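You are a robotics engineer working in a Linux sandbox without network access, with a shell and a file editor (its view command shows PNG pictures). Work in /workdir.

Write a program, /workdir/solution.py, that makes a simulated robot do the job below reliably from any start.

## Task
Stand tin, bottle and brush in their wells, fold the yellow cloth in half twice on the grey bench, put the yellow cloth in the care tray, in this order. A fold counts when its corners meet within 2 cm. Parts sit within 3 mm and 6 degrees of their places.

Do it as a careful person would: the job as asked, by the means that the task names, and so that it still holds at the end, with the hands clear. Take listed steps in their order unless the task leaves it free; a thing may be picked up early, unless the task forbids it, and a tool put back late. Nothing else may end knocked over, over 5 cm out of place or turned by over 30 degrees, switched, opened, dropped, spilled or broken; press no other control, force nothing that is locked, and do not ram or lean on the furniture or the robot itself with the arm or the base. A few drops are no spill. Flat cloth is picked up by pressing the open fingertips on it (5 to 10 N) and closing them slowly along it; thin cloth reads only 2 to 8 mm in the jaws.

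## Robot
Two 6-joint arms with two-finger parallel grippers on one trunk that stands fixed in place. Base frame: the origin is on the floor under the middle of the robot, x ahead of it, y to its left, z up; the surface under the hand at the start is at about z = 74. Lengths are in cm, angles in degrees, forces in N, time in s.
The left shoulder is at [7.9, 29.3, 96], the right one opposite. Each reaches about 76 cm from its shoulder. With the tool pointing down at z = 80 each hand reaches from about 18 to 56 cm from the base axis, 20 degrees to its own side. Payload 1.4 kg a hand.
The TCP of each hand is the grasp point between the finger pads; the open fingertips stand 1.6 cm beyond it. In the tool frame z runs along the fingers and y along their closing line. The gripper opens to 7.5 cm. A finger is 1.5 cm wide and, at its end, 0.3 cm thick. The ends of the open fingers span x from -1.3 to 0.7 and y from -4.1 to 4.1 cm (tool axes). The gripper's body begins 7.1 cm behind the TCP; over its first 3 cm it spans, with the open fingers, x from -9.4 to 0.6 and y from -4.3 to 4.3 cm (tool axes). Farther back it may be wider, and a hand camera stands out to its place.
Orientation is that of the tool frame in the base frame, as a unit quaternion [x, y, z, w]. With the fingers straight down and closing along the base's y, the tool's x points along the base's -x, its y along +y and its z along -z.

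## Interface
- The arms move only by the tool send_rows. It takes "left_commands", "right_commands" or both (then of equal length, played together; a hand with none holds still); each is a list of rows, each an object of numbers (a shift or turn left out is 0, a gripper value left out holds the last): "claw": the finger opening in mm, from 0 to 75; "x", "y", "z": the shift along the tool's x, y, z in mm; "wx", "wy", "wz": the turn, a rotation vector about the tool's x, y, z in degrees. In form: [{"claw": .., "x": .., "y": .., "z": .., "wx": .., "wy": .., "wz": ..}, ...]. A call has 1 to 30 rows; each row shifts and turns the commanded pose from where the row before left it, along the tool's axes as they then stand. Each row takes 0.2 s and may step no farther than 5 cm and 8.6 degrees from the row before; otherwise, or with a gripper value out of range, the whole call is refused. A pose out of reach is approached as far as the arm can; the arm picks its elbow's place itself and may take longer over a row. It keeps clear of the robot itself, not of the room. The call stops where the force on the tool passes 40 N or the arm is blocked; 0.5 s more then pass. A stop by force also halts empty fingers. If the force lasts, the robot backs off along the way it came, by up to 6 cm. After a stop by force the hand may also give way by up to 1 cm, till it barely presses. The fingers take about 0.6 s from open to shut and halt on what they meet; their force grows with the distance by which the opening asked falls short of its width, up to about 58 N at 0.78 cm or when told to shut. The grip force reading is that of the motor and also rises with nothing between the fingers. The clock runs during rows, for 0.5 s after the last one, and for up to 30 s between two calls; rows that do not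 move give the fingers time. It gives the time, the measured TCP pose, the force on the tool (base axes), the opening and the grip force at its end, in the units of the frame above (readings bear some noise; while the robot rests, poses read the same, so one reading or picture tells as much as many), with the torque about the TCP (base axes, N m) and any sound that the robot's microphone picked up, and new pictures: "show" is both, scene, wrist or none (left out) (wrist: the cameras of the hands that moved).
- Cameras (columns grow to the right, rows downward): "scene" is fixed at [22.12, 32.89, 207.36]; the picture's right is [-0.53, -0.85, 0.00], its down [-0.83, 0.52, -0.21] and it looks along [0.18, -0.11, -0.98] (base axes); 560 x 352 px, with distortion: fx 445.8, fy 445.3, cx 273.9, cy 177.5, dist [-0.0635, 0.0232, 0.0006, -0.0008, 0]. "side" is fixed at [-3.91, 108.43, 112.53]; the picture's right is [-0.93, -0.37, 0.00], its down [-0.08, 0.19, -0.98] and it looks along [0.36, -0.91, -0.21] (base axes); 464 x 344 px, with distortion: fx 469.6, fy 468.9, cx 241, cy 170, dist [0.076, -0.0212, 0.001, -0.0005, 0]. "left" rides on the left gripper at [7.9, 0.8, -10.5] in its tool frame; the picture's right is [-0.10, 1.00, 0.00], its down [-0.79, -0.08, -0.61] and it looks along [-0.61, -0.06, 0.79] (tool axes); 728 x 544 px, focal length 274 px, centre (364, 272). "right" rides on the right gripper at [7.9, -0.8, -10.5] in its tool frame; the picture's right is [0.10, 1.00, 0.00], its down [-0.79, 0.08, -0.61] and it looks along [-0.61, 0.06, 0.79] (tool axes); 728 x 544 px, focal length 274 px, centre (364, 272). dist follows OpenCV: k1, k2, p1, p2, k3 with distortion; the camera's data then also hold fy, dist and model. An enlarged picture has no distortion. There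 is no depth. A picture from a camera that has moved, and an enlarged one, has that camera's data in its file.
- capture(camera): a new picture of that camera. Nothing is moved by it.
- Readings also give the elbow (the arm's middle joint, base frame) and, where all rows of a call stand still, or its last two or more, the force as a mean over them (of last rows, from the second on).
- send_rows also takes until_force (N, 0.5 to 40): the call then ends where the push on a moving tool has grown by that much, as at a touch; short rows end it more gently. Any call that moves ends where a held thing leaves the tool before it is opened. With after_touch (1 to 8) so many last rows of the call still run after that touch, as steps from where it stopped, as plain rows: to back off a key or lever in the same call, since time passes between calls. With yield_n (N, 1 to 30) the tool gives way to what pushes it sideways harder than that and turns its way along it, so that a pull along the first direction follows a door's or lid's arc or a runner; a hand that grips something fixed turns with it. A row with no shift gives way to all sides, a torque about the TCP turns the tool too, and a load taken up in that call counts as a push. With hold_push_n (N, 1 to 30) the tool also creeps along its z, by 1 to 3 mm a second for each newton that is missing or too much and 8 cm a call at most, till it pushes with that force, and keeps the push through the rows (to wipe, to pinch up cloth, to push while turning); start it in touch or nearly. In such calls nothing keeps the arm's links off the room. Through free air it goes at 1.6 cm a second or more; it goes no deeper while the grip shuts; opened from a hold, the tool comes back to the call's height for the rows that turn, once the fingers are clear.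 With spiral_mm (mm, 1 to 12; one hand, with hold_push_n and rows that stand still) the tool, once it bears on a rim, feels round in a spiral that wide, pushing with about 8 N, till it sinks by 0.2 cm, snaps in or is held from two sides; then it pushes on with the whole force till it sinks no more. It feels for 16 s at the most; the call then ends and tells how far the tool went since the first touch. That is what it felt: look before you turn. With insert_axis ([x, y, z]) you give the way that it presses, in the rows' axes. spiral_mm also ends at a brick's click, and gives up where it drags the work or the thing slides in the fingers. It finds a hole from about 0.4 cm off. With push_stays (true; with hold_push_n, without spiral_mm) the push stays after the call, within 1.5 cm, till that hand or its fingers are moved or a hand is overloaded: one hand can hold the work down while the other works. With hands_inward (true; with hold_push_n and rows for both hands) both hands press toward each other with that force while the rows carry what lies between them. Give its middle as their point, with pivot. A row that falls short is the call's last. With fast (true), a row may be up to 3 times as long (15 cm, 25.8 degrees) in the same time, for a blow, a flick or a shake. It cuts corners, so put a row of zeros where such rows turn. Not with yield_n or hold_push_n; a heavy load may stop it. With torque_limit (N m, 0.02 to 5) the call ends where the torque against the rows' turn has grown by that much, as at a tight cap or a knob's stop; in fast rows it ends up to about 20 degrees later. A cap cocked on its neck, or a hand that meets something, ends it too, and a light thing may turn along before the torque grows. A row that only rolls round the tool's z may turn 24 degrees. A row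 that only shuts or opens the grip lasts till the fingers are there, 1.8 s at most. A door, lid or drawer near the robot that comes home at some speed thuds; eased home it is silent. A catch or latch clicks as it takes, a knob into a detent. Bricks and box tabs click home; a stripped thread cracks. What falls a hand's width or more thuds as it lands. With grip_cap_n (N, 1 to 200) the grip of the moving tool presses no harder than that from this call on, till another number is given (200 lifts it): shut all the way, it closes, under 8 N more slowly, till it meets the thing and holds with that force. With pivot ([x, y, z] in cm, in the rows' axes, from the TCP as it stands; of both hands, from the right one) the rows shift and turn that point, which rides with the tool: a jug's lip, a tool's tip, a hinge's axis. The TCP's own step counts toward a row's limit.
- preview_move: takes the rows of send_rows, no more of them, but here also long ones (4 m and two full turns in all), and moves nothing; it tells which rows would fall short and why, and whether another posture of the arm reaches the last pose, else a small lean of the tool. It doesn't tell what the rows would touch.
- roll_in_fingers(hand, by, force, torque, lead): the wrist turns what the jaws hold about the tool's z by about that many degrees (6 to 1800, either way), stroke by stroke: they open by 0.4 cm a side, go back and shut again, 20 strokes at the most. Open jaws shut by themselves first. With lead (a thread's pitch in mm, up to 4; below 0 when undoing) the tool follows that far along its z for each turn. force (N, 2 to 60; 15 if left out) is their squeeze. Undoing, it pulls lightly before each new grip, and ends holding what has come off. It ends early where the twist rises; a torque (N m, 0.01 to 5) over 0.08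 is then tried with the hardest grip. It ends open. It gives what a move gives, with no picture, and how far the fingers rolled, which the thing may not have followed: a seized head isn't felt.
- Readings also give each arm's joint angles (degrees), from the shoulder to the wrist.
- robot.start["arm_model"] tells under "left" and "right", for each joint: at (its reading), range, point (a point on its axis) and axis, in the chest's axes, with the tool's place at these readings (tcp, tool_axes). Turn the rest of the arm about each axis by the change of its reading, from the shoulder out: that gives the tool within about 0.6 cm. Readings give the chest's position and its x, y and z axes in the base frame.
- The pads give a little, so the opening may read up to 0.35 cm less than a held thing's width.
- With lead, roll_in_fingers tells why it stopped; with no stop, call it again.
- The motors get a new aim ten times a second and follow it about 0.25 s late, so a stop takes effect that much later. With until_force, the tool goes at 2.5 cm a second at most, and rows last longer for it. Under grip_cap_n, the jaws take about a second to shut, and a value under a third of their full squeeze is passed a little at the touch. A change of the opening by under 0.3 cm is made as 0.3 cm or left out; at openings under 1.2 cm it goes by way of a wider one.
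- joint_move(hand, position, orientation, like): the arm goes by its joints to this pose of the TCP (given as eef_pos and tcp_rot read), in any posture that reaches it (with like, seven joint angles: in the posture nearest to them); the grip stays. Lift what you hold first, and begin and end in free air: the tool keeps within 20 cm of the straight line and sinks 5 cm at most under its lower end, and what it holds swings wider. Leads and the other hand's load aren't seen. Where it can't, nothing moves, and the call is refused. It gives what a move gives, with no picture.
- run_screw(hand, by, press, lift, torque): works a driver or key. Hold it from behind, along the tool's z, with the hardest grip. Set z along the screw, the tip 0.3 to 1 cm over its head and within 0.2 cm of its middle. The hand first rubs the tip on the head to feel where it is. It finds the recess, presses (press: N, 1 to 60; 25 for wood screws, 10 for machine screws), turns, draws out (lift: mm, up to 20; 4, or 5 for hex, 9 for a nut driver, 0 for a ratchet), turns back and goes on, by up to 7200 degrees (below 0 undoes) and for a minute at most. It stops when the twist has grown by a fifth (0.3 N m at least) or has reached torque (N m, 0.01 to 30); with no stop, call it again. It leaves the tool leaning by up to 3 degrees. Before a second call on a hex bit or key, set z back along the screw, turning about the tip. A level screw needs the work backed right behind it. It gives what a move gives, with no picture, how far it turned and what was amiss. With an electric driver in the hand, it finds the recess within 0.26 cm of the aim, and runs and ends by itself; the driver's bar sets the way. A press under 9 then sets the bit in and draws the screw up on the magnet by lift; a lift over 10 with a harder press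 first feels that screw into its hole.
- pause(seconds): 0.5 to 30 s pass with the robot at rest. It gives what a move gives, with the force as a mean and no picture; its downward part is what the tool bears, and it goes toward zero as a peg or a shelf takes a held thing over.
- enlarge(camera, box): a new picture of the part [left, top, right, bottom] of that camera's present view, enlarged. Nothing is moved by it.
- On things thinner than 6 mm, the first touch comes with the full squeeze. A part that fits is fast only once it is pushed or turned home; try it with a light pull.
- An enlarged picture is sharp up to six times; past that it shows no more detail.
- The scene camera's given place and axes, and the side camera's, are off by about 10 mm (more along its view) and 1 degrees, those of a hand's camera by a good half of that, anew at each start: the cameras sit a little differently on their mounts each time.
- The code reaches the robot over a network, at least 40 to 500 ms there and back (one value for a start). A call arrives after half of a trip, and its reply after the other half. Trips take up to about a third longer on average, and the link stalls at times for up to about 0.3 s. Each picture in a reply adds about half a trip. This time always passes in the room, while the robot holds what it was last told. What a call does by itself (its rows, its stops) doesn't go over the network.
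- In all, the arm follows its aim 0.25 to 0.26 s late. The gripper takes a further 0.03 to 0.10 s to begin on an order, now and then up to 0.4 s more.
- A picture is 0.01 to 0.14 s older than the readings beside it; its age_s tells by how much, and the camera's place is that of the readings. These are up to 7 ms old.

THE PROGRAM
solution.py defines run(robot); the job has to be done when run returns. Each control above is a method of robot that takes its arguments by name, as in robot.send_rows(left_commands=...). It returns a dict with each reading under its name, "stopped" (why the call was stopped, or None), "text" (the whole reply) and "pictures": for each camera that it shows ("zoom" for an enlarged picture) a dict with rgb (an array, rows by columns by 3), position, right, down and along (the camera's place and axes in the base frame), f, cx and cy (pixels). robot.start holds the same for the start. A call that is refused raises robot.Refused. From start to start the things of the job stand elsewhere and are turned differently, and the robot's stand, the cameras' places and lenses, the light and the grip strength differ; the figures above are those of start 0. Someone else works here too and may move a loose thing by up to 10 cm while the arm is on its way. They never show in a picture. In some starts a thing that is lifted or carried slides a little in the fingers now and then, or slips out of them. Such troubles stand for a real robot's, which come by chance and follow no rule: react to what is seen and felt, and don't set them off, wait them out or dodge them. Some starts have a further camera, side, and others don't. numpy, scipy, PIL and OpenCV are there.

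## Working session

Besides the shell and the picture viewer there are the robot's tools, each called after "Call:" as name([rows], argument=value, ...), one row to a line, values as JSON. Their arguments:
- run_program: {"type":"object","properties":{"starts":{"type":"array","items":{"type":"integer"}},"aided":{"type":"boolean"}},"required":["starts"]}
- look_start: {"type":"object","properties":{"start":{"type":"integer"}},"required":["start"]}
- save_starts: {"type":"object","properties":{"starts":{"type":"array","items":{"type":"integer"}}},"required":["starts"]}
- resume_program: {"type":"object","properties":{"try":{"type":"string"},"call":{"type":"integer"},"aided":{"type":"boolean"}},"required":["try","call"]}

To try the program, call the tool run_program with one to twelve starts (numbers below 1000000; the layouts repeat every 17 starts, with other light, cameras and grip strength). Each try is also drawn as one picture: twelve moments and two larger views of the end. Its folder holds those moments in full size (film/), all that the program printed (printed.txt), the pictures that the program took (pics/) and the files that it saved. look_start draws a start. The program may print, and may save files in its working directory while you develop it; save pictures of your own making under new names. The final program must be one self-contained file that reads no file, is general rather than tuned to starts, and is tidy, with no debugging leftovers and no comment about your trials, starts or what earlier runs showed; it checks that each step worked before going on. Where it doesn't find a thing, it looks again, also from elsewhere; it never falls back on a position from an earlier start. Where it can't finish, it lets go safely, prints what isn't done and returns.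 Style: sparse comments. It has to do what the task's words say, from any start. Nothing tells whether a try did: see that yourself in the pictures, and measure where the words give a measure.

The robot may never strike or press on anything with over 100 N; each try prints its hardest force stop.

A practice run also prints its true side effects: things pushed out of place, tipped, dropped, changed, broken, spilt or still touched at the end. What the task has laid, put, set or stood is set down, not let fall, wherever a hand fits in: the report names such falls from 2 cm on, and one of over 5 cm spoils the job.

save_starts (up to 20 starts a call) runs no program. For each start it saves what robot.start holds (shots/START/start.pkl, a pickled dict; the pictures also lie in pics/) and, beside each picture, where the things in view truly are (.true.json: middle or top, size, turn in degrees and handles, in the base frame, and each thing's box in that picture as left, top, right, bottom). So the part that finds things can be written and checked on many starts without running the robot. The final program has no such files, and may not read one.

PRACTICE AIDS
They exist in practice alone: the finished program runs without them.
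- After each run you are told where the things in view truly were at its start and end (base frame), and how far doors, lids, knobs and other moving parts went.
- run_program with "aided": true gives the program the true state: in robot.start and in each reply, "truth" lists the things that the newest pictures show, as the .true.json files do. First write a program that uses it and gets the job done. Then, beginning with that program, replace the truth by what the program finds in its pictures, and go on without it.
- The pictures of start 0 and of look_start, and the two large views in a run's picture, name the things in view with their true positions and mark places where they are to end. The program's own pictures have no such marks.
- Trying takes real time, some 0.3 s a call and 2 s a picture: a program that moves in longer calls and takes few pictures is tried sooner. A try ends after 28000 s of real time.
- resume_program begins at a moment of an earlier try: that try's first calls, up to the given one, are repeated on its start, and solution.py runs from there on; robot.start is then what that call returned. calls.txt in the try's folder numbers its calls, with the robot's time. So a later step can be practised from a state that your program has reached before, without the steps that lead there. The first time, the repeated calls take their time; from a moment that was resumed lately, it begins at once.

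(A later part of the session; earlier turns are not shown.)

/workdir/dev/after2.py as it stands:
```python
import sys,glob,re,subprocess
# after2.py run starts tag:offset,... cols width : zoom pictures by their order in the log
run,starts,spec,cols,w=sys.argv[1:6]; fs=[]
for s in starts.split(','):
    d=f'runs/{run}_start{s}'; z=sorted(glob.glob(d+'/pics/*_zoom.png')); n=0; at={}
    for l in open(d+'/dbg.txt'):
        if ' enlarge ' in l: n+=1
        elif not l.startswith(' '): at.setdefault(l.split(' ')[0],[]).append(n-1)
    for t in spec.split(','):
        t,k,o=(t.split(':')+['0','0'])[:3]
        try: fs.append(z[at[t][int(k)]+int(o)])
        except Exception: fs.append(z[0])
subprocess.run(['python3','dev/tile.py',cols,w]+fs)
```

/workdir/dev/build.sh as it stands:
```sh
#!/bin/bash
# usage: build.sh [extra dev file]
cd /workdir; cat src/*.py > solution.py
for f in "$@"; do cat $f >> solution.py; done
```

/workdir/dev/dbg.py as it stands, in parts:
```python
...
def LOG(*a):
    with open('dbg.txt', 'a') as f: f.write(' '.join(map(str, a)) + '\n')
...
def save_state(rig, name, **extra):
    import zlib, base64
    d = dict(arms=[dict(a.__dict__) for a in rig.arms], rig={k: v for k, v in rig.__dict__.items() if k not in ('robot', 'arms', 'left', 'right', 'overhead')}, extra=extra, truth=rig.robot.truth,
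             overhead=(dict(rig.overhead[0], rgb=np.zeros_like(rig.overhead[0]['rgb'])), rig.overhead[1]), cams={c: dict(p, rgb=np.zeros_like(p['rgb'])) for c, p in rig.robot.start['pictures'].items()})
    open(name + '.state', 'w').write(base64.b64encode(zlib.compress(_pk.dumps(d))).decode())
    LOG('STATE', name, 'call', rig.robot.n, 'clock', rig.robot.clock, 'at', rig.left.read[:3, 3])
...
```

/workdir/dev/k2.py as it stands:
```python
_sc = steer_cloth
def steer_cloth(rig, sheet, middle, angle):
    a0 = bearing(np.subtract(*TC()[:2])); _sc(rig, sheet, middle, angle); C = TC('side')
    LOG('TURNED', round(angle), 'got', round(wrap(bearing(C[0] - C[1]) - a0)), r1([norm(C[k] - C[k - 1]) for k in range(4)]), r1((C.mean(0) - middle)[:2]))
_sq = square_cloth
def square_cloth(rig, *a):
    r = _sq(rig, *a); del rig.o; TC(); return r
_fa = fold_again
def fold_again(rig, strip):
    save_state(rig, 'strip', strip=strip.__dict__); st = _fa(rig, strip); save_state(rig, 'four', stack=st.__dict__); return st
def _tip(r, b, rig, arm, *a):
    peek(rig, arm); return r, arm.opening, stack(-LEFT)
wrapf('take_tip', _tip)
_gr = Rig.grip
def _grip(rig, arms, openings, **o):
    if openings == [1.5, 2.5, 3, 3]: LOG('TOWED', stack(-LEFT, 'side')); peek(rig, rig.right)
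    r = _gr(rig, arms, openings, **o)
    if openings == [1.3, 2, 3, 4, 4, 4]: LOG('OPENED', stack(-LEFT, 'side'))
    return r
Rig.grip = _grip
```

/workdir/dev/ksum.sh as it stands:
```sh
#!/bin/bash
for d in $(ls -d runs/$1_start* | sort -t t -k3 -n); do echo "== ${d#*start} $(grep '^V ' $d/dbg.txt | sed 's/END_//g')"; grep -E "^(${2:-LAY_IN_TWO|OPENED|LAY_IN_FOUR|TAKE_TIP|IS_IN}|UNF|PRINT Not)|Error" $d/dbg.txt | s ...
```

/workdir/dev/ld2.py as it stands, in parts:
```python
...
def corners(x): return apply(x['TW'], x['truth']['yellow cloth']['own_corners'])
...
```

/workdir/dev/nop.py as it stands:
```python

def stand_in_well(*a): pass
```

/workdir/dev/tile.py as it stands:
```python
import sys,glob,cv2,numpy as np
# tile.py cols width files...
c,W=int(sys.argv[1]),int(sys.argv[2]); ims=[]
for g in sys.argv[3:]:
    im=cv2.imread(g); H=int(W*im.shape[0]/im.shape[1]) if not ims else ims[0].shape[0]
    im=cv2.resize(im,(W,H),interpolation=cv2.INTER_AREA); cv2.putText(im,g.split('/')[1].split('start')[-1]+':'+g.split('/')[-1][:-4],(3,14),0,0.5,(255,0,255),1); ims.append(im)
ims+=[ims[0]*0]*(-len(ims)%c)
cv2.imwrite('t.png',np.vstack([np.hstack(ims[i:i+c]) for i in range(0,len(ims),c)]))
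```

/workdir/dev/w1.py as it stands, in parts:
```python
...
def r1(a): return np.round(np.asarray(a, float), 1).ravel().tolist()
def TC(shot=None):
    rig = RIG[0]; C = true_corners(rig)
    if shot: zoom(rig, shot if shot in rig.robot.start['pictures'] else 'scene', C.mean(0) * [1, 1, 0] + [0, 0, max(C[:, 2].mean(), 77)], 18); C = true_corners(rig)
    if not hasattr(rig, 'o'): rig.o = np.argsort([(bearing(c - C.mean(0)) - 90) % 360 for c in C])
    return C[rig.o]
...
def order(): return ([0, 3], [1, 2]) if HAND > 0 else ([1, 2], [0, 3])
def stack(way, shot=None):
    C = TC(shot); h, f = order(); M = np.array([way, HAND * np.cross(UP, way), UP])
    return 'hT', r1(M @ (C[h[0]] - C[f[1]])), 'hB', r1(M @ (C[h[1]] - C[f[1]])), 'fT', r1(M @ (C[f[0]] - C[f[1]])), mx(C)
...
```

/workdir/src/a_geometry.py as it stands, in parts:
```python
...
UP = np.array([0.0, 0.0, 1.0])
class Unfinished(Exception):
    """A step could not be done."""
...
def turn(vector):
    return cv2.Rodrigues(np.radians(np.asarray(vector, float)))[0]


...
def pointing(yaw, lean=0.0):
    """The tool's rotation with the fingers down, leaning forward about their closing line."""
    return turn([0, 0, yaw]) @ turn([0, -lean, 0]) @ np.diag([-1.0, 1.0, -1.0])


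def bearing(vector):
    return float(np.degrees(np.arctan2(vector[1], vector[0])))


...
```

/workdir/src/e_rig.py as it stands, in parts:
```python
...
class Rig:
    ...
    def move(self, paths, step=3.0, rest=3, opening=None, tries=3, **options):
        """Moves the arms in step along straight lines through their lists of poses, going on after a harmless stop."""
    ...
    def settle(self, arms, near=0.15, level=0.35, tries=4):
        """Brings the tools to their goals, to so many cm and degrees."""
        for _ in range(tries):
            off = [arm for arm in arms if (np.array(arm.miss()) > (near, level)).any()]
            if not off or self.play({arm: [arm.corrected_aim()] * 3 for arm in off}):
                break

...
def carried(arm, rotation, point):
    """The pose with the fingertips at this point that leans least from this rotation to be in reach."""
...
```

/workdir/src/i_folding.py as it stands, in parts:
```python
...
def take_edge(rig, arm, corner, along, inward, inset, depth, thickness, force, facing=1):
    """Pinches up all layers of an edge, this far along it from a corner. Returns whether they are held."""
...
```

View /workdir/t.png

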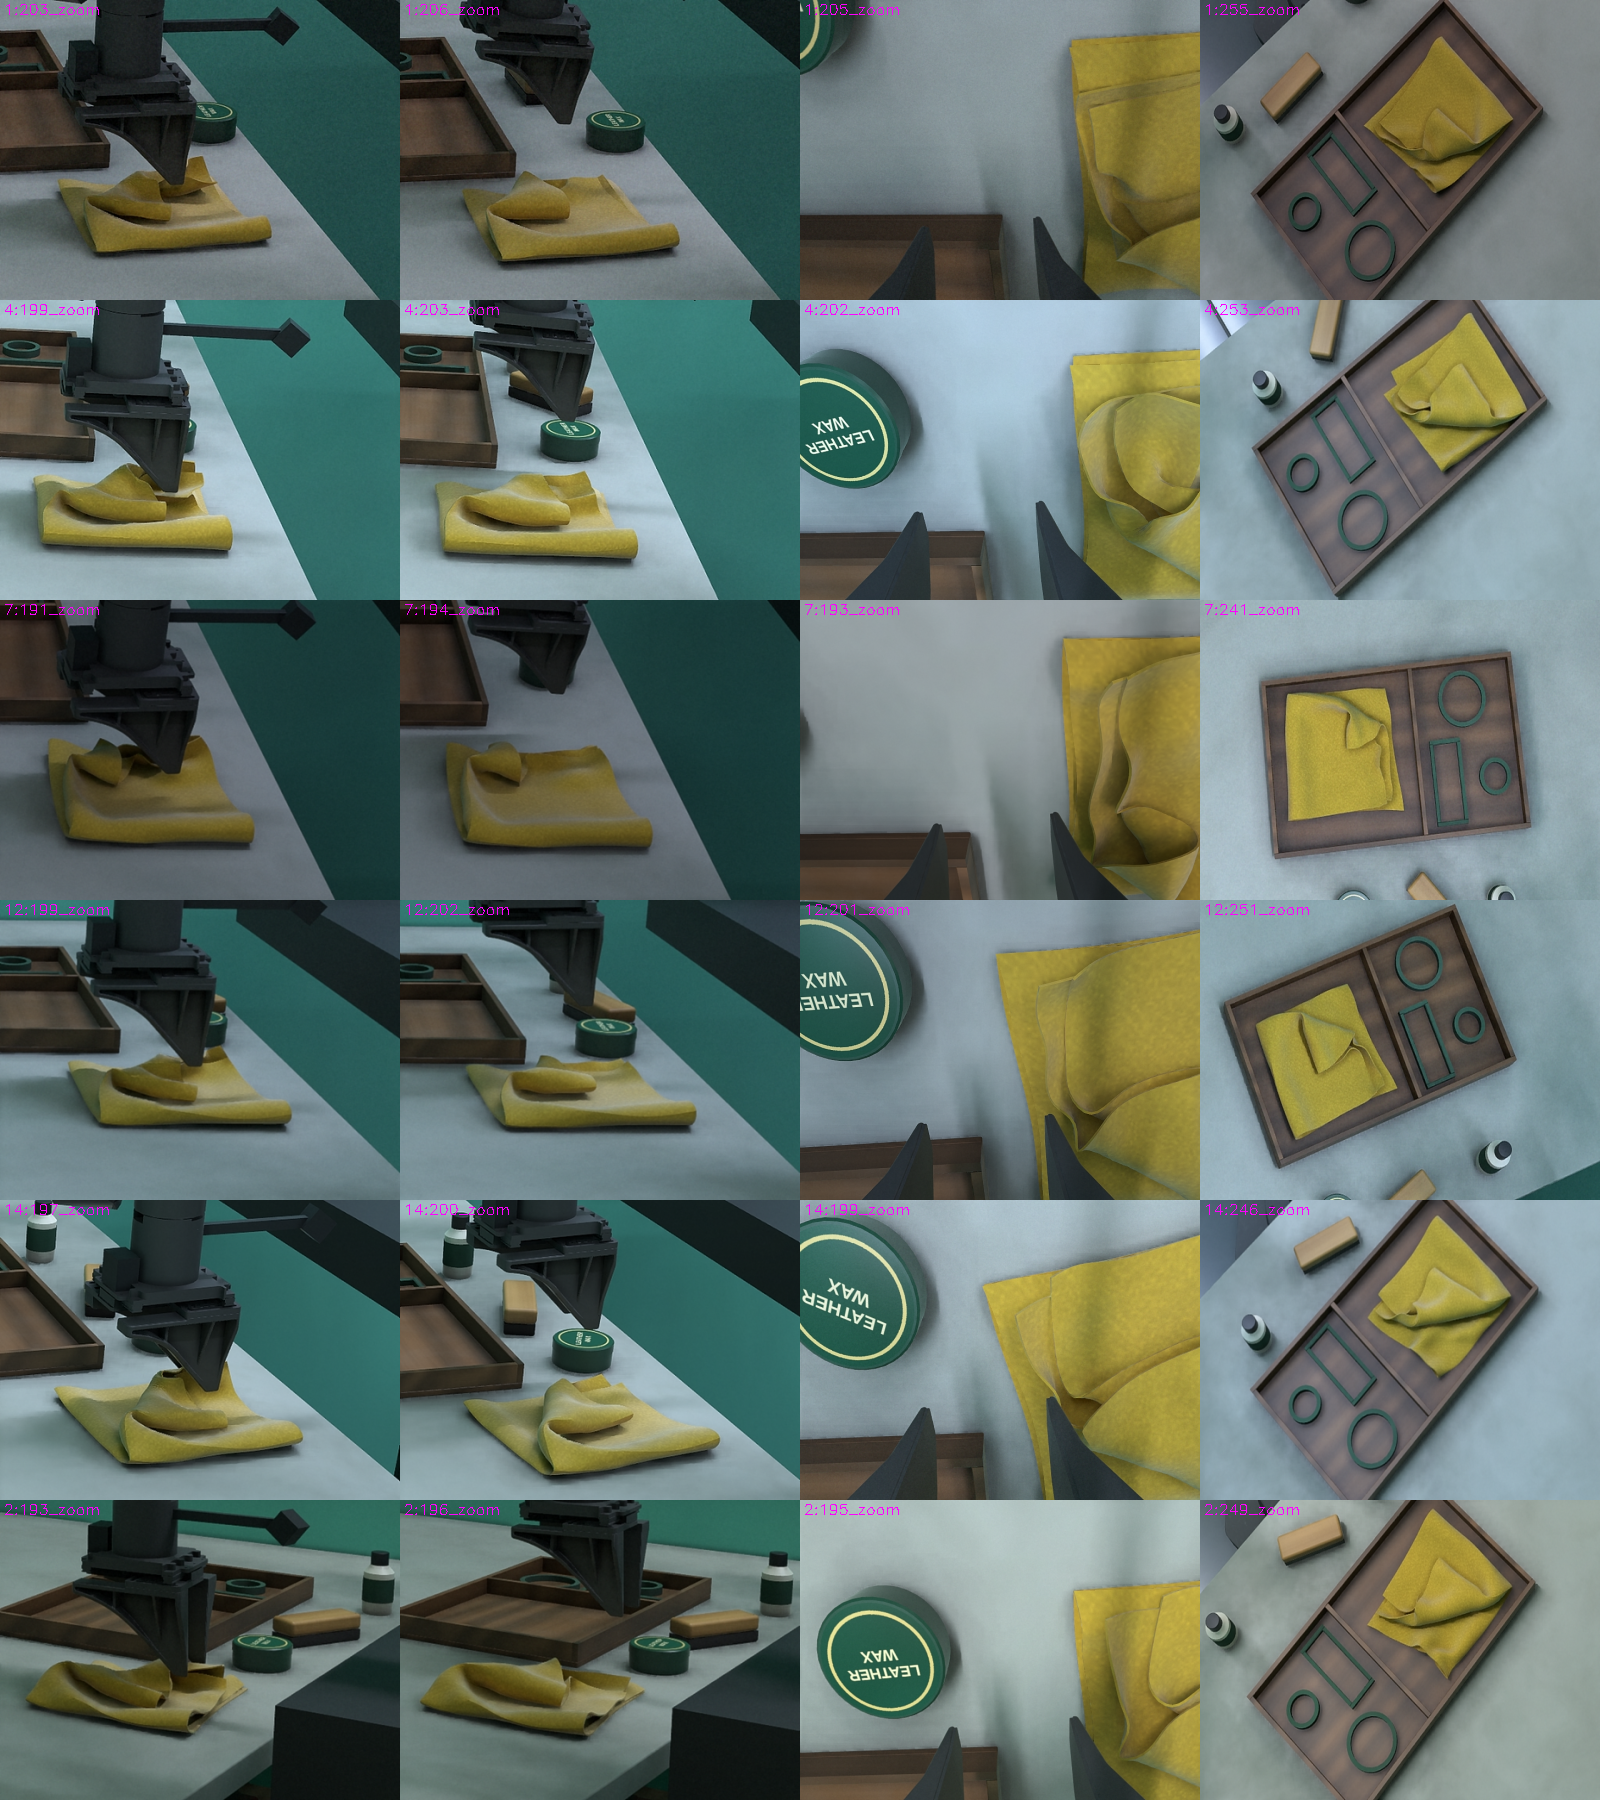

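```bash
cd /workdir; cat > dev/k4.py <<'E'
DIR, INSET, ARC, LEAN, YAW, DEPTH, HEMM, ROLL = 1, 4.5, 'low', 0, 0, 3.6, 0.0, 0
ARCS = dict(low=[(-8.8, 7), (-3, 10), (2, 10), None, (6.5, 7)], high=[(-9, 7), (-3, 13), (4, 18), None, (6, 13), (7, 7)],
            taut=[(-10.5, 6.5), (-6.5, 11), (0, 13), (4, 12), None, (8, 7.5)])
def VARY(k):
    i = [0, 1, 2, 3, 4, 5, 6, 7, 9, 12, 14, 16].index(k)
    return [dict(DIR=-1, INSET=3), dict(DIR=-1, INSET=3), dict(DIR=-1, INSET=5), dict(DIR=-1, INSET=4, ARC='taut'), dict(INSET=7.5), dict(INSET=6.5, ARC='taut'),
            dict(ARC='high'), dict(ARC='high', INSET=6), dict(LEAN=35), dict(LEAN=35, ARC='taut'), dict(YAW=45), dict(YAW=30, ROLL=35, LEAN=15)][i]
def fold_again(rig, strip):
    global HAND
    HAND = DIR; arm, way = rig.left, DIR * strip.right; held, free = strip.corners[:2][::DIR]
    save_state(rig, 'strip', strip=strip.__dict__)
    assert take_edge(rig, arm, held, strip.far, way, INSET, DEPTH, 0.35, 12)
    B0 = TC()[order()[1][1]]
    def pose(out, h, k):
        R = turn(k * ROLL * np.cross(UP, way)) @ pointing(bearing(strip.far) - k * DIR * YAW, k * LEAN)
        return carried(arm, R, free + (INSET - 0.5) * strip.far + (out - 15.15) * way + h * UP)
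    arc = ARCS[ARC]; n = arc.index(None); last = 15.15 - DEPTH - HEMM
    rig.move({arm: [pose(o, h, 1) for o, h in arc[:n]]}, step=1.2); LOG('MID', stack(way, 'side'))
    rig.move({arm: [pose(o, h, 1) for o, h in arc[n + 1:]] + [pose(last - 1.5, 4, 0.5), pose(last, 2.5, 0)]}, step=1.0)
    rig.settle([arm], 0.15, 1.0, 2); LOG('OVER', stack(way, 'side'))
    _gr(rig, [arm], [1.3, 2, 3, 4, 4, 4]); LOG('OPENED', stack(way, 'side'))
    rig.move({arm: [pose(last + o, h, 0) for o, h in [(0, 1.1), (7, 1.1), (8, 8)]]}, step=0.8)
    LOG('LAY_IN_FOUR', stack(way, 'side'), 'moved', r1((TC()[order()[1][1]] - B0)[:2]))
    raise Unfinished('')
E
dev/build.sh dev/dbg.py dev/w1.py dev/nop.py dev/k2.py dev/k4.py; python3 -c "import solution"; sed -i 's/|UNF|PRINT Not)/|UNF|PRINT Not.*[a-z]\\)\\.)/' dev/ksum.sh
```

```text
(no output)
```

Call:
run_program(starts=[0,1,2,3,4,5,6,7,9,12,14,16], aided=true)

```text
start 0: the program ran to its end; ended at 213 s after 169 calls; force stops 0; side effects: none; picture: runs/056_start0/film.png
truly, at the start (base frame, cm): green wax tin middle [28.4, 0.7, 75.2], turned -108.0 degrees; wooden polishing brush middle [29.3, -17.4, 75.4], turned 47.0 degrees; leather cream bottle middle [30.2, -25.4, 77.4], turned -87.0 degrees; yellow cloth middle [41.6, 27.6, 74.1], its own corners [[28.5, 45.5, 74.1], [23.9, 15.6, 74.1], [53.9, 10.4, 74.1], [58.4, 40.3, 74.1]], 100% lying open; grey bench top [63.8, 0.3, 74.0], turned -90.0 degrees; care tray top [47.5, -7.0, 74.6], turned -90.0 degrees; wooden care tray middle [47.5, -14.2, 75.2], turned -90.0 degrees
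truly, at the end (base frame, cm): green wax tin middle [28.4, 0.7, 75.2], turned -108.0 degrees; wooden polishing brush middle [29.3, -17.4, 75.4], turned 47.0 degrees; leather cream bottle middle [30.2, -25.4, 77.4], turned -87.0 degrees; yellow cloth middle [34.7, 33.4, 74.8], its own corners [[27.4, 41.9, 74.8], [29.0, 42.4, 75.6], [28.7, 40.1, 74.1], [31.5, 41.5, 74.1]], 27% lying open; grey bench top [63.8, 0.3, 74.0], turned -90.0 degrees; care tray top [47.5, -7.0, 74.6], turned -90.0 degrees; wooden care tray middle [47.5, -14.2, 75.2], turned -90.0 degrees

start 1: the program ran to its end; ended at 238 s after 175 calls; force stops 0; side effects: none; picture: runs/056_start1/film.png
truly, at the start (base frame, cm): green wax tin middle [38.7, -9.0, 75.2], turned -86.0 degrees; wooden polishing brush middle [40.3, -30.0, 75.4], turned 2.0 degrees; leather cream bottle middle [38.3, -39.3, 77.4], turned -66.0 degrees; yellow cloth middle [53.2, 15.3, 74.1], its own corners [[37.3, 30.7, 74.1], [37.8, 0.5, 74.1], [68.2, 0.4, 74.1], [67.6, 30.7, 74.1]], 100% lying open; grey bench top [73.7, -9.7, 74.0], turned -90.0 degrees; care tray top [57.5, -17.0, 74.6], turned -90.0 degrees; wooden care tray middle [57.5, -24.2, 75.2], turned -90.0 degrees
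truly, at the end (base frame, cm): green wax tin middle [38.7, -9.0, 75.2], turned -86.0 degrees; wooden polishing brush middle [40.3, -30.0, 75.4], turned 2.0 degrees; leather cream bottle middle [38.3, -39.3, 77.4], turned -66.0 degrees; yellow cloth middle [43.6, 19.8, 74.6], its own corners [[36.7, 28.2, 74.1], [37.0, 26.2, 76.6], [38.0, 27.5, 74.1], [38.2, 27.2, 74.2]], 28% lying open; grey bench top [73.7, -9.7, 74.0], turned -90.0 degrees; care tray top [57.5, -17.0, 74.6], turned -90.0 degrees; glue brush middle [14.2, 70.6, 76.3], turned -170.0 degrees; white charger middle [27.7, 81.8, 86.6], turned -90.0 degrees; glue-caked board middle [-8.3, 79.6, 77.0], turned -179.0 degrees; wooden care tray middle [57.5, -24.2, 75.2], turned -90.0 degrees

start 2: the program ran to its end; ended at 269 s after 180 calls; force stops 0; side effects: none; picture: runs/056_start2/film.png
truly, at the start (base frame, cm): green wax tin middle [35.9, -5.9, 75.2], turned -87.0 degrees; wooden polishing brush middle [34.9, -18.1, 75.4], turned 150.0 degrees; leather cream bottle middle [33.8, -34.1, 77.4], turned -108.0 degrees; yellow cloth middle [53.1, 21.5, 74.1], its own corners [[38.0, 37.8, 74.1], [36.9, 7.5, 74.1], [67.3, 5.8, 74.1], [68.4, 36.1, 74.1]], 100% lying open; grey bench top [68.7, -4.7, 74.0], turned -90.0 degrees; care tray top [52.5, -12.0, 74.6], turned -90.0 degrees; wooden care tray middle [52.5, -19.2, 75.2], turned -90.0 degrees
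truly, at the end (base frame, cm): green wax tin middle [35.9, -5.9, 75.2], turned -87.0 degrees; wooden polishing brush middle [34.9, -18.1, 75.4], turned 150.0 degrees; leather cream bottle middle [33.8, -34.1, 77.4], turned -108.0 degrees; yellow cloth middle [39.2, 26.1, 74.5], its own corners [[32.0, 34.3, 74.9], [31.5, 33.2, 74.9], [32.7, 33.0, 74.1], [32.2, 32.4, 74.1]], 28% lying open; grey bench top [68.7, -4.7, 74.0], turned -90.0 degrees; care tray top [52.5, -12.0, 74.6], turned -90.0 degrees; glue brush middle [9.2, 75.6, 76.3], turned -170.0 degrees; white charger middle [22.7, 86.8, 86.6], turned -90.0 degrees; wooden care tray middle [52.5, -19.2, 75.2], turned -90.0 degrees
truly, parts that move: brown mailer right front ear turns from 90 (shut) to 0 (open) degrees: -0 at the start, -0 to -0 on the way, -0 at the end; brown mailer front wall turns from 90 (shut) to 0 (open) degrees: 0 at the start, 0 to 0 on the way, 0 at the end; brown mailer right outer wall turns from 90 (shut) to 0 (open) degrees: -0 at the start, -0 to -0 on the way, -0 at the end

start 3: the program ran to its end; ended at 249 s after 171 calls; force stops 0; side effects: none; picture: runs/056_start3/film.png
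truly, at the start (base frame, cm): green wax tin middle [37.1, -15.5, 75.2], turned -101.0 degrees; wooden polishing brush middle [39.1, -28.6, 75.4], turned -126.0 degrees; leather cream bottle middle [42.6, -36.1, 77.4], turned -73.0 degrees; yellow cloth middle [54.0, 18.8, 74.1], its own corners [[37.0, 33.1, 74.1], [39.7, 2.9, 74.1], [70.0, 5.0, 74.1], [67.3, 35.2, 74.1]], 100% lying open; grey bench top [73.7, -9.7, 74.0], turned -90.0 degrees; care tray top [57.5, -17.0, 74.6], turned -90.0 degrees; wooden care tray middle [57.5, -24.2, 75.2], turned -90.0 degrees
truly, at the end (base frame, cm): green wax tin middle [37.1, -15.5, 75.2], turned -101.0 degrees; wooden polishing brush middle [39.1, -28.6, 75.4], turned -126.0 degrees; leather cream bottle middle [42.6, -36.1, 77.4], turned -73.0 degrees; yellow cloth middle [44.7, 23.1, 74.8], its own corners [[36.7, 31.1, 74.8], [38.8, 31.6, 74.1], [38.4, 28.5, 74.1], [38.4, 28.1, 74.3]], 28% lying open; grey bench top [73.7, -9.7, 74.0], turned -90.0 degrees; care tray top [57.5, -17.0, 74.6], turned -90.0 degrees; glue brush middle [14.2, 70.6, 76.3], turned -170.0 degrees; white charger middle [27.7, 81.8, 86.6], turned -90.0 degrees; crusted glue pot middle [-8.1, 79.6, 81.3], turned 180.0 degrees; glue-caked board middle [-8.3, 79.6, 77.0], turned -179.0 degrees; wooden care tray middle [57.5, -24.2, 75.2], turned -90.0 degrees

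start 4: the program ran to its end; ended at 271 s after 179 calls; force stops 0; side effects: none; picture: runs/056_start4/film.png
truly, at the start (base frame, cm): green wax tin middle [39.8, -11.7, 75.2], turned -80.0 degrees; wooden polishing brush middle [40.3, -25.4, 75.4], turned -136.0 degrees; leather cream bottle middle [42.4, -36.7, 77.4], turned -73.0 degrees; yellow cloth middle [53.2, 19.4, 74.1], its own corners [[37.5, 35.1, 74.1], [37.6, 4.8, 74.1], [67.9, 4.3, 74.1], [67.9, 34.5, 74.1]], 100% lying open; grey bench top [73.7, -9.7, 74.0], turned -90.0 degrees; care tray top [57.5, -17.0, 74.6], turned -90.0 degrees; wooden care tray middle [57.5, -24.2, 75.2], turned -90.0 degrees
truly, at the end (base frame, cm): green wax tin middle [39.8, -11.7, 75.2], turned -80.0 degrees; wooden polishing brush middle [40.3, -25.4, 75.4], turned -136.0 degrees; leather cream bottle middle [42.4, -36.7, 77.4], turned -73.0 degrees; yellow cloth middle [44.2, 6.4, 74.6], its own corners [[36.5, -0.1, 74.1], [37.2, -0.7, 74.2], [36.2, 1.6, 75.6], [36.6, -0.8, 75.8]], 27% lying open; grey bench top [73.7, -9.7, 74.0], turned -90.0 degrees; care tray top [57.5, -17.0, 74.6], turned -90.0 degrees; glue brush middle [14.2, 70.6, 76.3], turned -170.0 degrees; white charger middle [27.7, 81.8, 86.6], turned -90.0 degrees; crusted glue pot middle [-8.1, 79.6, 81.3], turned 180.0 degrees; wooden care tray middle [57.5, -24.2, 75.2], turned -90.0 degrees; glue-caked board middle [-8.3, 79.6, 77.0], turned -179.0 degrees

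start 5: the program ran to its end; ended at 234 s after 184 calls; force stops 0; side effects: none; picture: runs/056_start5/film.png
truly, at the start (base frame, cm): green wax tin middle [39.3, -16.3, 75.2], turned -105.0 degrees; wooden polishing brush middle [40.0, -29.9, 75.4], turned 47.0 degrees; leather cream bottle middle [40.9, -39.4, 77.4], turned -84.0 degrees; yellow cloth middle [54.2, 11.4, 74.1], its own corners [[38.5, 27.0, 74.1], [38.6, -3.2, 74.1], [69.0, -3.7, 74.1], [68.9, 26.6, 74.1]], 100% lying open; grey bench top [73.7, -9.7, 74.0], turned -90.0 degrees; care tray top [57.5, -17.0, 74.6], turned -90.0 degrees
truly, at the end (base frame, cm): green wax tin middle [39.3, -16.3, 75.2], turned -105.0 degrees; wooden polishing brush middle [40.0, -29.9, 75.4], turned 47.0 degrees; leather cream bottle middle [40.9, -39.4, 77.4], turned -84.0 degrees; yellow cloth middle [44.4, 5.0, 74.5], its own corners [[37.1, -1.6, 74.1], [37.6, -1.8, 74.1], [37.7, -1.9, 75.6], [37.8, -2.8, 75.1]], 29% lying open; grey bench top [73.7, -9.7, 74.0], turned -90.0 degrees; care tray top [57.5, -17.0, 74.6], turned -90.0 degrees; glue brush middle [14.2, 70.6, 76.3], turned -170.0 degrees; white charger middle [27.7, 81.8, 86.6], turned -90.0 degrees; crusted glue pot middle [-8.1, 79.6, 81.3], turned 180.0 degrees; glue-caked board middle [-8.3, 79.6, 77.0], turned -179.0 degrees

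start 6: the program ran to its end; ended at 244 s after 170 calls; force stops 0; side effects: none; picture: runs/056_start6/film.png
truly, at the start (base frame, cm): green wax tin middle [35.3, -5.2, 75.2], turned -113.0 degrees; wooden polishing brush middle [34.1, -18.5, 75.4], turned -114.0 degrees; leather cream bottle middle [36.0, -28.0, 77.4], turned -86.0 degrees; yellow cloth middle [53.0, 25.0, 74.1], its own corners [[33.6, 35.8, 74.1], [42.0, 6.7, 74.1], [71.3, 14.5, 74.1], [63.0, 43.6, 74.1]], 100% lying open; grey bench top [68.8, 0.3, 74.0], turned -90.0 degrees; care tray top [52.5, -7.0, 74.6], turned -90.0 degrees; wooden care tray middle [52.5, -14.2, 75.2], turned -90.0 degrees
truly, at the end (base frame, cm): green wax tin middle [35.3, -5.2, 75.2], turned -113.0 degrees; wooden polishing brush middle [34.1, -18.5, 75.4], turned -114.0 degrees; leather cream bottle middle [36.0, -28.0, 77.4], turned -86.0 degrees; yellow cloth middle [40.1, 11.6, 74.8], its own corners [[35.3, 4.2, 74.3], [35.1, 4.5, 74.1], [35.7, 4.4, 76.0], [36.6, 1.8, 76.6]], 25% lying open; grey bench top [68.8, 0.3, 74.0], turned -90.0 degrees; care tray top [52.5, -7.0, 74.6], turned -90.0 degrees; wooden care tray middle [52.5, -14.2, 75.2], turned -90.0 degrees

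start 7: the program ran to its end; ended at 228 s after 178 calls; force stops 0; side effects: none; picture: runs/056_start7/film.png
truly, at the start (base frame, cm): green wax tin middle [39.6, -16.5, 75.2], turned -90.0 degrees; wooden polishing brush middle [39.1, -28.1, 75.4], turned 129.0 degrees; leather cream bottle middle [39.2, -36.9, 77.4], turned -101.0 degrees; yellow cloth middle [55.9, 14.1, 74.1], its own corners [[36.8, 25.4, 74.1], [44.4, -3.9, 74.1], [74.0, 3.2, 74.1], [66.4, 32.5, 74.1]], 100% lying open; grey bench top [73.7, -9.7, 74.0], turned -90.0 degrees; care tray top [57.5, -17.0, 74.6], turned -90.0 degrees
truly, at the end (base frame, cm): green wax tin middle [39.6, -16.5, 75.2], turned -90.0 degrees; wooden polishing brush middle [39.1, -28.1, 75.4], turned 129.0 degrees; leather cream bottle middle [39.2, -36.9, 77.4], turned -101.0 degrees; yellow cloth middle [44.1, 5.6, 74.5], its own corners [[36.5, -0.8, 74.1], [37.0, -1.0, 74.1], [36.4, -0.3, 75.6], [36.4, -1.4, 75.4]], 29% lying open; grey bench top [73.7, -9.7, 74.0], turned -90.0 degrees; care tray top [57.5, -17.0, 74.6], turned -90.0 degrees; glue brush middle [14.2, 70.6, 76.3], turned -170.0 degrees; white charger middle [27.7, 81.8, 86.6], turned -90.0 degrees; crusted glue pot middle [-8.1, 79.6, 81.3], turned 180.0 degrees; glue-caked board middle [-8.3, 79.6, 77.0], turned -179.0 degrees; wooden care tray middle [57.5, -24.2, 75.2], turned -90.0 degrees

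start 9: the program ran to its end; ended at 288 s after 174 calls; force stops 0; side effects: none; picture: runs/056_start9/film.png
truly, at the start (base frame, cm): green wax tin middle [27.8, -16.7, 75.2], turned -108.0 degrees; wooden polishing brush middle [30.3, -30.4, 75.4], turned 147.0 degrees; leather cream bottle middle [28.3, -40.7, 77.4], turned -88.0 degrees; yellow cloth middle [46.8, 11.5, 74.1], its own corners [[34.3, 29.8, 74.1], [28.7, 0.1, 74.1], [58.5, -6.1, 74.1], [64.0, 23.6, 74.1]], 100% lying open; grey bench top [63.7, -14.7, 74.0], turned -90.0 degrees; care tray top [47.5, -22.0, 74.6], turned -90.0 degrees; wooden care tray middle [47.5, -29.2, 75.2], turned -90.0 degrees
truly, at the end (base frame, cm): green wax tin middle [27.8, -16.7, 75.2], turned -108.0 degrees; wooden polishing brush middle [30.3, -30.4, 75.4], turned 147.0 degrees; leather cream bottle middle [28.3, -40.7, 77.4], turned -88.0 degrees; yellow cloth middle [34.5, 7.4, 74.7], its own corners [[28.1, -0.2, 74.2], [28.8, -0.5, 74.1], [28.1, 1.3, 75.2], [28.7, -1.1, 75.9]], 27% lying open; grey bench top [63.7, -14.7, 74.0], turned -90.0 degrees; care tray top [47.5, -22.0, 74.6], turned -90.0 degrees; glue brush middle [4.2, 65.6, 76.3], turned -170.0 degrees; wooden care tray middle [47.5, -29.2, 75.2], turned -90.0 degrees; crusted glue pot middle [-18.1, 74.6, 81.3], turned 180.0 degrees; thread spool middle [15.4, 93.3, 79.6], turned 180.0 degrees; glue-caked board middle [-18.3, 74.6, 77.0], turned -179.0 degrees

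start 12: the program ran to its end; ended at 265 s after 175 calls; force stops 0; side effects: none; picture: runs/056_start12/film.png
truly, at the start (base frame, cm): green wax tin middle [28.6, -11.1, 75.2], turned -91.0 degrees; wooden polishing brush middle [27.0, -20.4, 75.4], turned -164.0 degrees; leather cream bottle middle [27.4, -34.0, 77.4], turned -68.0 degrees; yellow cloth middle [40.5, 13.2, 74.1], its own corners [[24.7, 28.8, 74.1], [25.0, -1.5, 74.1], [55.3, -1.8, 74.1], [55.1, 28.5, 74.1]], 100% lying open; grey bench top [63.7, -9.7, 74.0], turned -90.0 degrees; care tray top [47.5, -17.0, 74.6], turned -90.0 degrees; wooden care tray middle [47.5, -24.2, 75.2], turned -90.0 degrees
truly, at the end (base frame, cm): green wax tin middle [28.6, -11.1, 75.2], turned -91.0 degrees; wooden polishing brush middle [27.0, -20.4, 75.4], turned -164.0 degrees; leather cream bottle middle [27.4, -34.0, 77.4], turned -68.0 degrees; yellow cloth middle [33.5, 4.8, 74.7], its own corners [[27.2, -2.5, 74.2], [27.6, -2.8, 74.1], [27.4, -1.7, 75.2], [28.3, -3.6, 75.9]], 27% lying open; grey bench top [63.7, -9.7, 74.0], turned -90.0 degrees; care tray top [47.5, -17.0, 74.6], turned -90.0 degrees; white charger middle [17.7, 81.8, 86.6], turned -90.0 degrees; wooden care tray middle [47.5, -24.2, 75.2], turned -90.0 degrees

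start 14: the program ran to its end; ended at 291 s after 176 calls; force stops 0; side effects: none; picture: runs/056_start14/film.png
truly, at the start (base frame, cm): green wax tin middle [34.4, -5.9, 75.2], turned -117.0 degrees; wooden polishing brush middle [36.1, -17.8, 75.4], turned -19.0 degrees; leather cream bottle middle [37.7, -32.2, 77.4], turned -96.0 degrees; yellow cloth middle [48.2, 19.6, 74.1], its own corners [[31.8, 34.5, 74.1], [33.3, 4.3, 74.1], [63.7, 5.2, 74.1], [62.1, 35.5, 74.1]], 100% lying open; grey bench top [68.7, -4.7, 74.0], turned -90.0 degrees; care tray top [52.5, -12.0, 74.6], turned -90.0 degrees; wooden care tray middle [52.5, -19.2, 75.2], turned -90.0 degrees
truly, at the end (base frame, cm): green wax tin middle [34.4, -5.9, 75.2], turned -117.0 degrees; wooden polishing brush middle [36.1, -17.8, 75.4], turned -19.0 degrees; leather cream bottle middle [37.7, -32.2, 77.4], turned -96.0 degrees; yellow cloth middle [40.3, 9.8, 74.5], its own corners [[34.0, 2.1, 74.2], [33.9, 2.4, 74.1], [33.9, 3.4, 75.7], [33.4, 1.6, 75.5]], 28% lying open; grey bench top [68.7, -4.7, 74.0], turned -90.0 degrees; care tray top [52.5, -12.0, 74.6], turned -90.0 degrees; glue brush middle [9.2, 75.6, 76.3], turned -170.0 degrees; white charger middle [22.7, 86.8, 86.6], turned -90.0 degrees; wooden care tray middle [52.5, -19.2, 75.2], turned -90.0 degrees

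start 16: the program ran to its end; ended at 280 s after 179 calls; force stops 0; side effects: none; picture: runs/056_start16/film.png
truly, at the start (base frame, cm): green wax tin middle [40.1, -14.1, 75.2], turned -82.0 degrees; wooden polishing brush middle [39.8, -29.2, 75.4], turned -110.0 degrees; leather cream bottle middle [41.8, -39.3, 77.4], turned -67.0 degrees; yellow cloth middle [57.4, 11.6, 74.1], its own corners [[41.8, 27.4, 74.1], [41.7, -2.9, 74.1], [72.0, -3.6, 74.1], [72.2, 26.6, 74.1]], 100% lying open; grey bench top [73.7, -14.7, 74.0], turned -90.0 degrees; care tray top [57.5, -22.0, 74.6], turned -90.0 degrees; wooden care tray middle [57.5, -29.2, 75.2], turned -90.0 degrees
truly, at the end (base frame, cm): green wax tin middle [40.1, -14.1, 75.2], turned -82.0 degrees; wooden polishing brush middle [39.8, -29.2, 75.4], turned -110.0 degrees; leather cream bottle middle [41.8, -39.3, 77.4], turned -67.0 degrees; yellow cloth middle [43.5, 3.1, 74.5], its own corners [[36.5, -3.3, 74.2], [36.5, -3.0, 74.1], [36.5, -4.1, 74.9], [35.4, -4.3, 75.1]], 28% lying open; grey bench top [73.7, -14.7, 74.0], turned -90.0 degrees; care tray top [57.5, -22.0, 74.6], turned -90.0 degrees; wooden care tray middle [57.5, -29.2, 75.2], turned -90.0 degrees
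```

```bash
cd /workdir; dev/ksum.sh 056; python3 dev/after2.py 056 0,1,2,3,4,5,6,7,9,12,14,16 MID,OPENED,LAY_IN_FOUR 6 300
```

```text
== 0 V DIR=-1 INSET=3
TWO 2.8 1.9 0.0 1.0 0.7 0.2
OPENED hT 1.3 -1.6 1.4 hB -1.3 -0.6 2.8 fT 1.8 2.7 0.0 max 5.3
FOUR hT 1.8 -1.2 0.7 hB 2.3 0.4 1.5 fT 1.3 2.8 0.0 max 4.2 moved 0.5 4.0
== 1 V DIR=-1 INSET=3
TWO 1.2 -0.1 0.4 0.0 0.3 0.1
OPENED hT 0.1 -1.1 2.3 hB -3.0 -1.3 2.3 fT -0.3 0.4 0.2 max 4.0
FOUR hT 0.7 -1.3 0.0 hB -1.3 -1.0 2.5 fT -0.3 0.2 0.1 max 3.2 moved 0.5 1.6
== 2 V DIR=-1 INSET=5
TWO -0.1 -0.6 0.2 1.1 0.0 0.3
OPENED hT 1.3 -0.7 0.8 hB 0.1 -1.2 1.1 fT -0.6 -0.5 0.0 max 2.1
FOUR hT 1.3 -0.7 0.8 hB 0.2 -1.2 0.8 fT -0.6 -0.5 0.0 max 2.1 moved 0.1 0.3
== 3 V DIR=-1 INSET=4 ARC=taut
TWO 0.4 -0.2 0.4 0.5 0.2 0.2
OPENED hT 1.4 -1.8 2.2 hB 0.3 1.7 2.9 fT -0.4 -0.0 0.2 max 3.7
FOUR hT 2.6 -1.7 0.7 hB 3.1 0.4 0.0 fT -0.4 -0.0 0.2 max 3.5 moved 0.3 0.5
== 4 V INSET=7.5
TWO 0.6 0.1 0.3 -0.0 0.6 0.2
OPENED hT -0.9 -0.5 2.9 hB -2.3 -1.1 1.3 fT -0.6 -0.7 -0.1 max 3.1
FOUR hT 0.1 -0.6 1.6 hB -2.2 -1.1 1.4 fT -0.6 -0.7 -0.1 max 2.9 moved 0.0 -0.1
== 5 V INSET=6.5 ARC=taut
TWO 1.0 -0.1 0.4 0.2 0.4 0.2
OPENED hT -0.8 2.2 3.9 hB -2.0 1.0 4.2 fT -0.2 -0.4 0.0 max 4.8
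FOUR hT 1.0 0.2 1.0 hB 0.1 0.1 1.5 fT -0.2 -0.5 0.0 max 1.7 moved 0.0 0.0
== 6 V ARC=high
TWO 0.9 -0.8 0.3 1.1 -0.1 0.2
OPENED hT -6.4 0.4 3.9 hB -5.4 -0.0 2.0 fT 0.3 0.4 0.1 max 7.7
FOUR hT 2.8 1.3 2.5 hB 0.1 0.6 1.9 fT 0.3 0.2 0.2 max 4.0 moved 1.0 -2.4
== 7 V ARC=high INSET=6
TWO 0.8 -0.2 0.4 0.2 0.3 0.2
OPENED hT -1.8 0.1 4.1 hB -2.5 0.2 4.0 fT -0.2 -0.2 0.0 max 4.7
FOUR hT 0.4 -0.6 1.3 hB -0.7 -0.6 1.5 fT -0.2 -0.5 0.0 max 1.8 moved -0.1 0.4
== 9 V LEAN=35
TWO 0.2 -0.2 0.3 0.1 0.3 0.2
OPENED hT -1.1 0.1 3.3 hB -2.0 -0.6 1.6 fT -0.2 -0.5 0.0 max 3.5
FOUR hT 0.6 -0.1 1.8 hB -1.8 -0.7 1.1 fT -0.3 -0.7 0.1 max 2.6 moved 0.2 -1.3
== 12 V LEAN=35 ARC=taut
TWO 0.6 -0.3 0.3 0.2 0.2 0.2
OPENED hT -2.6 0.9 4.2 hB -3.0 0.4 2.9 fT -0.4 0.0 0.2 max 5.0
FOUR hT 0.8 0.7 1.8 hB -1.1 -0.2 1.1 fT -0.3 -0.4 0.1 max 2.3 moved -0.2 -0.9
== 14 V YAW=45
TWO 0.2 -0.3 0.3 1.0 0.1 0.2
OPENED hT -2.7 -0.6 3.4 hB -4.2 0.2 2.3 fT 0.3 0.3 0.2 max 5.0
FOUR hT 0.8 -0.5 1.4 hB -1.0 0.0 1.6 fT 0.3 0.1 0.1 max 2.0 moved 0.1 -0.1
== 16 V YAW=30 ROLL=35 LEAN=15
TWO 0.2 -0.3 0.5 0.3 -0.1 0.1
OPENED hT -1.5 -0.9 3.5 hB -4.4 0.4 3.7 fT 0.4 0.1 0.1 max 6.0
FOUR hT 1.3 -1.1 1.0 hB 1.1 0.0 0.8 fT 0.3 0.0 0.1 max 2.0 moved -0.1 -0.0
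```

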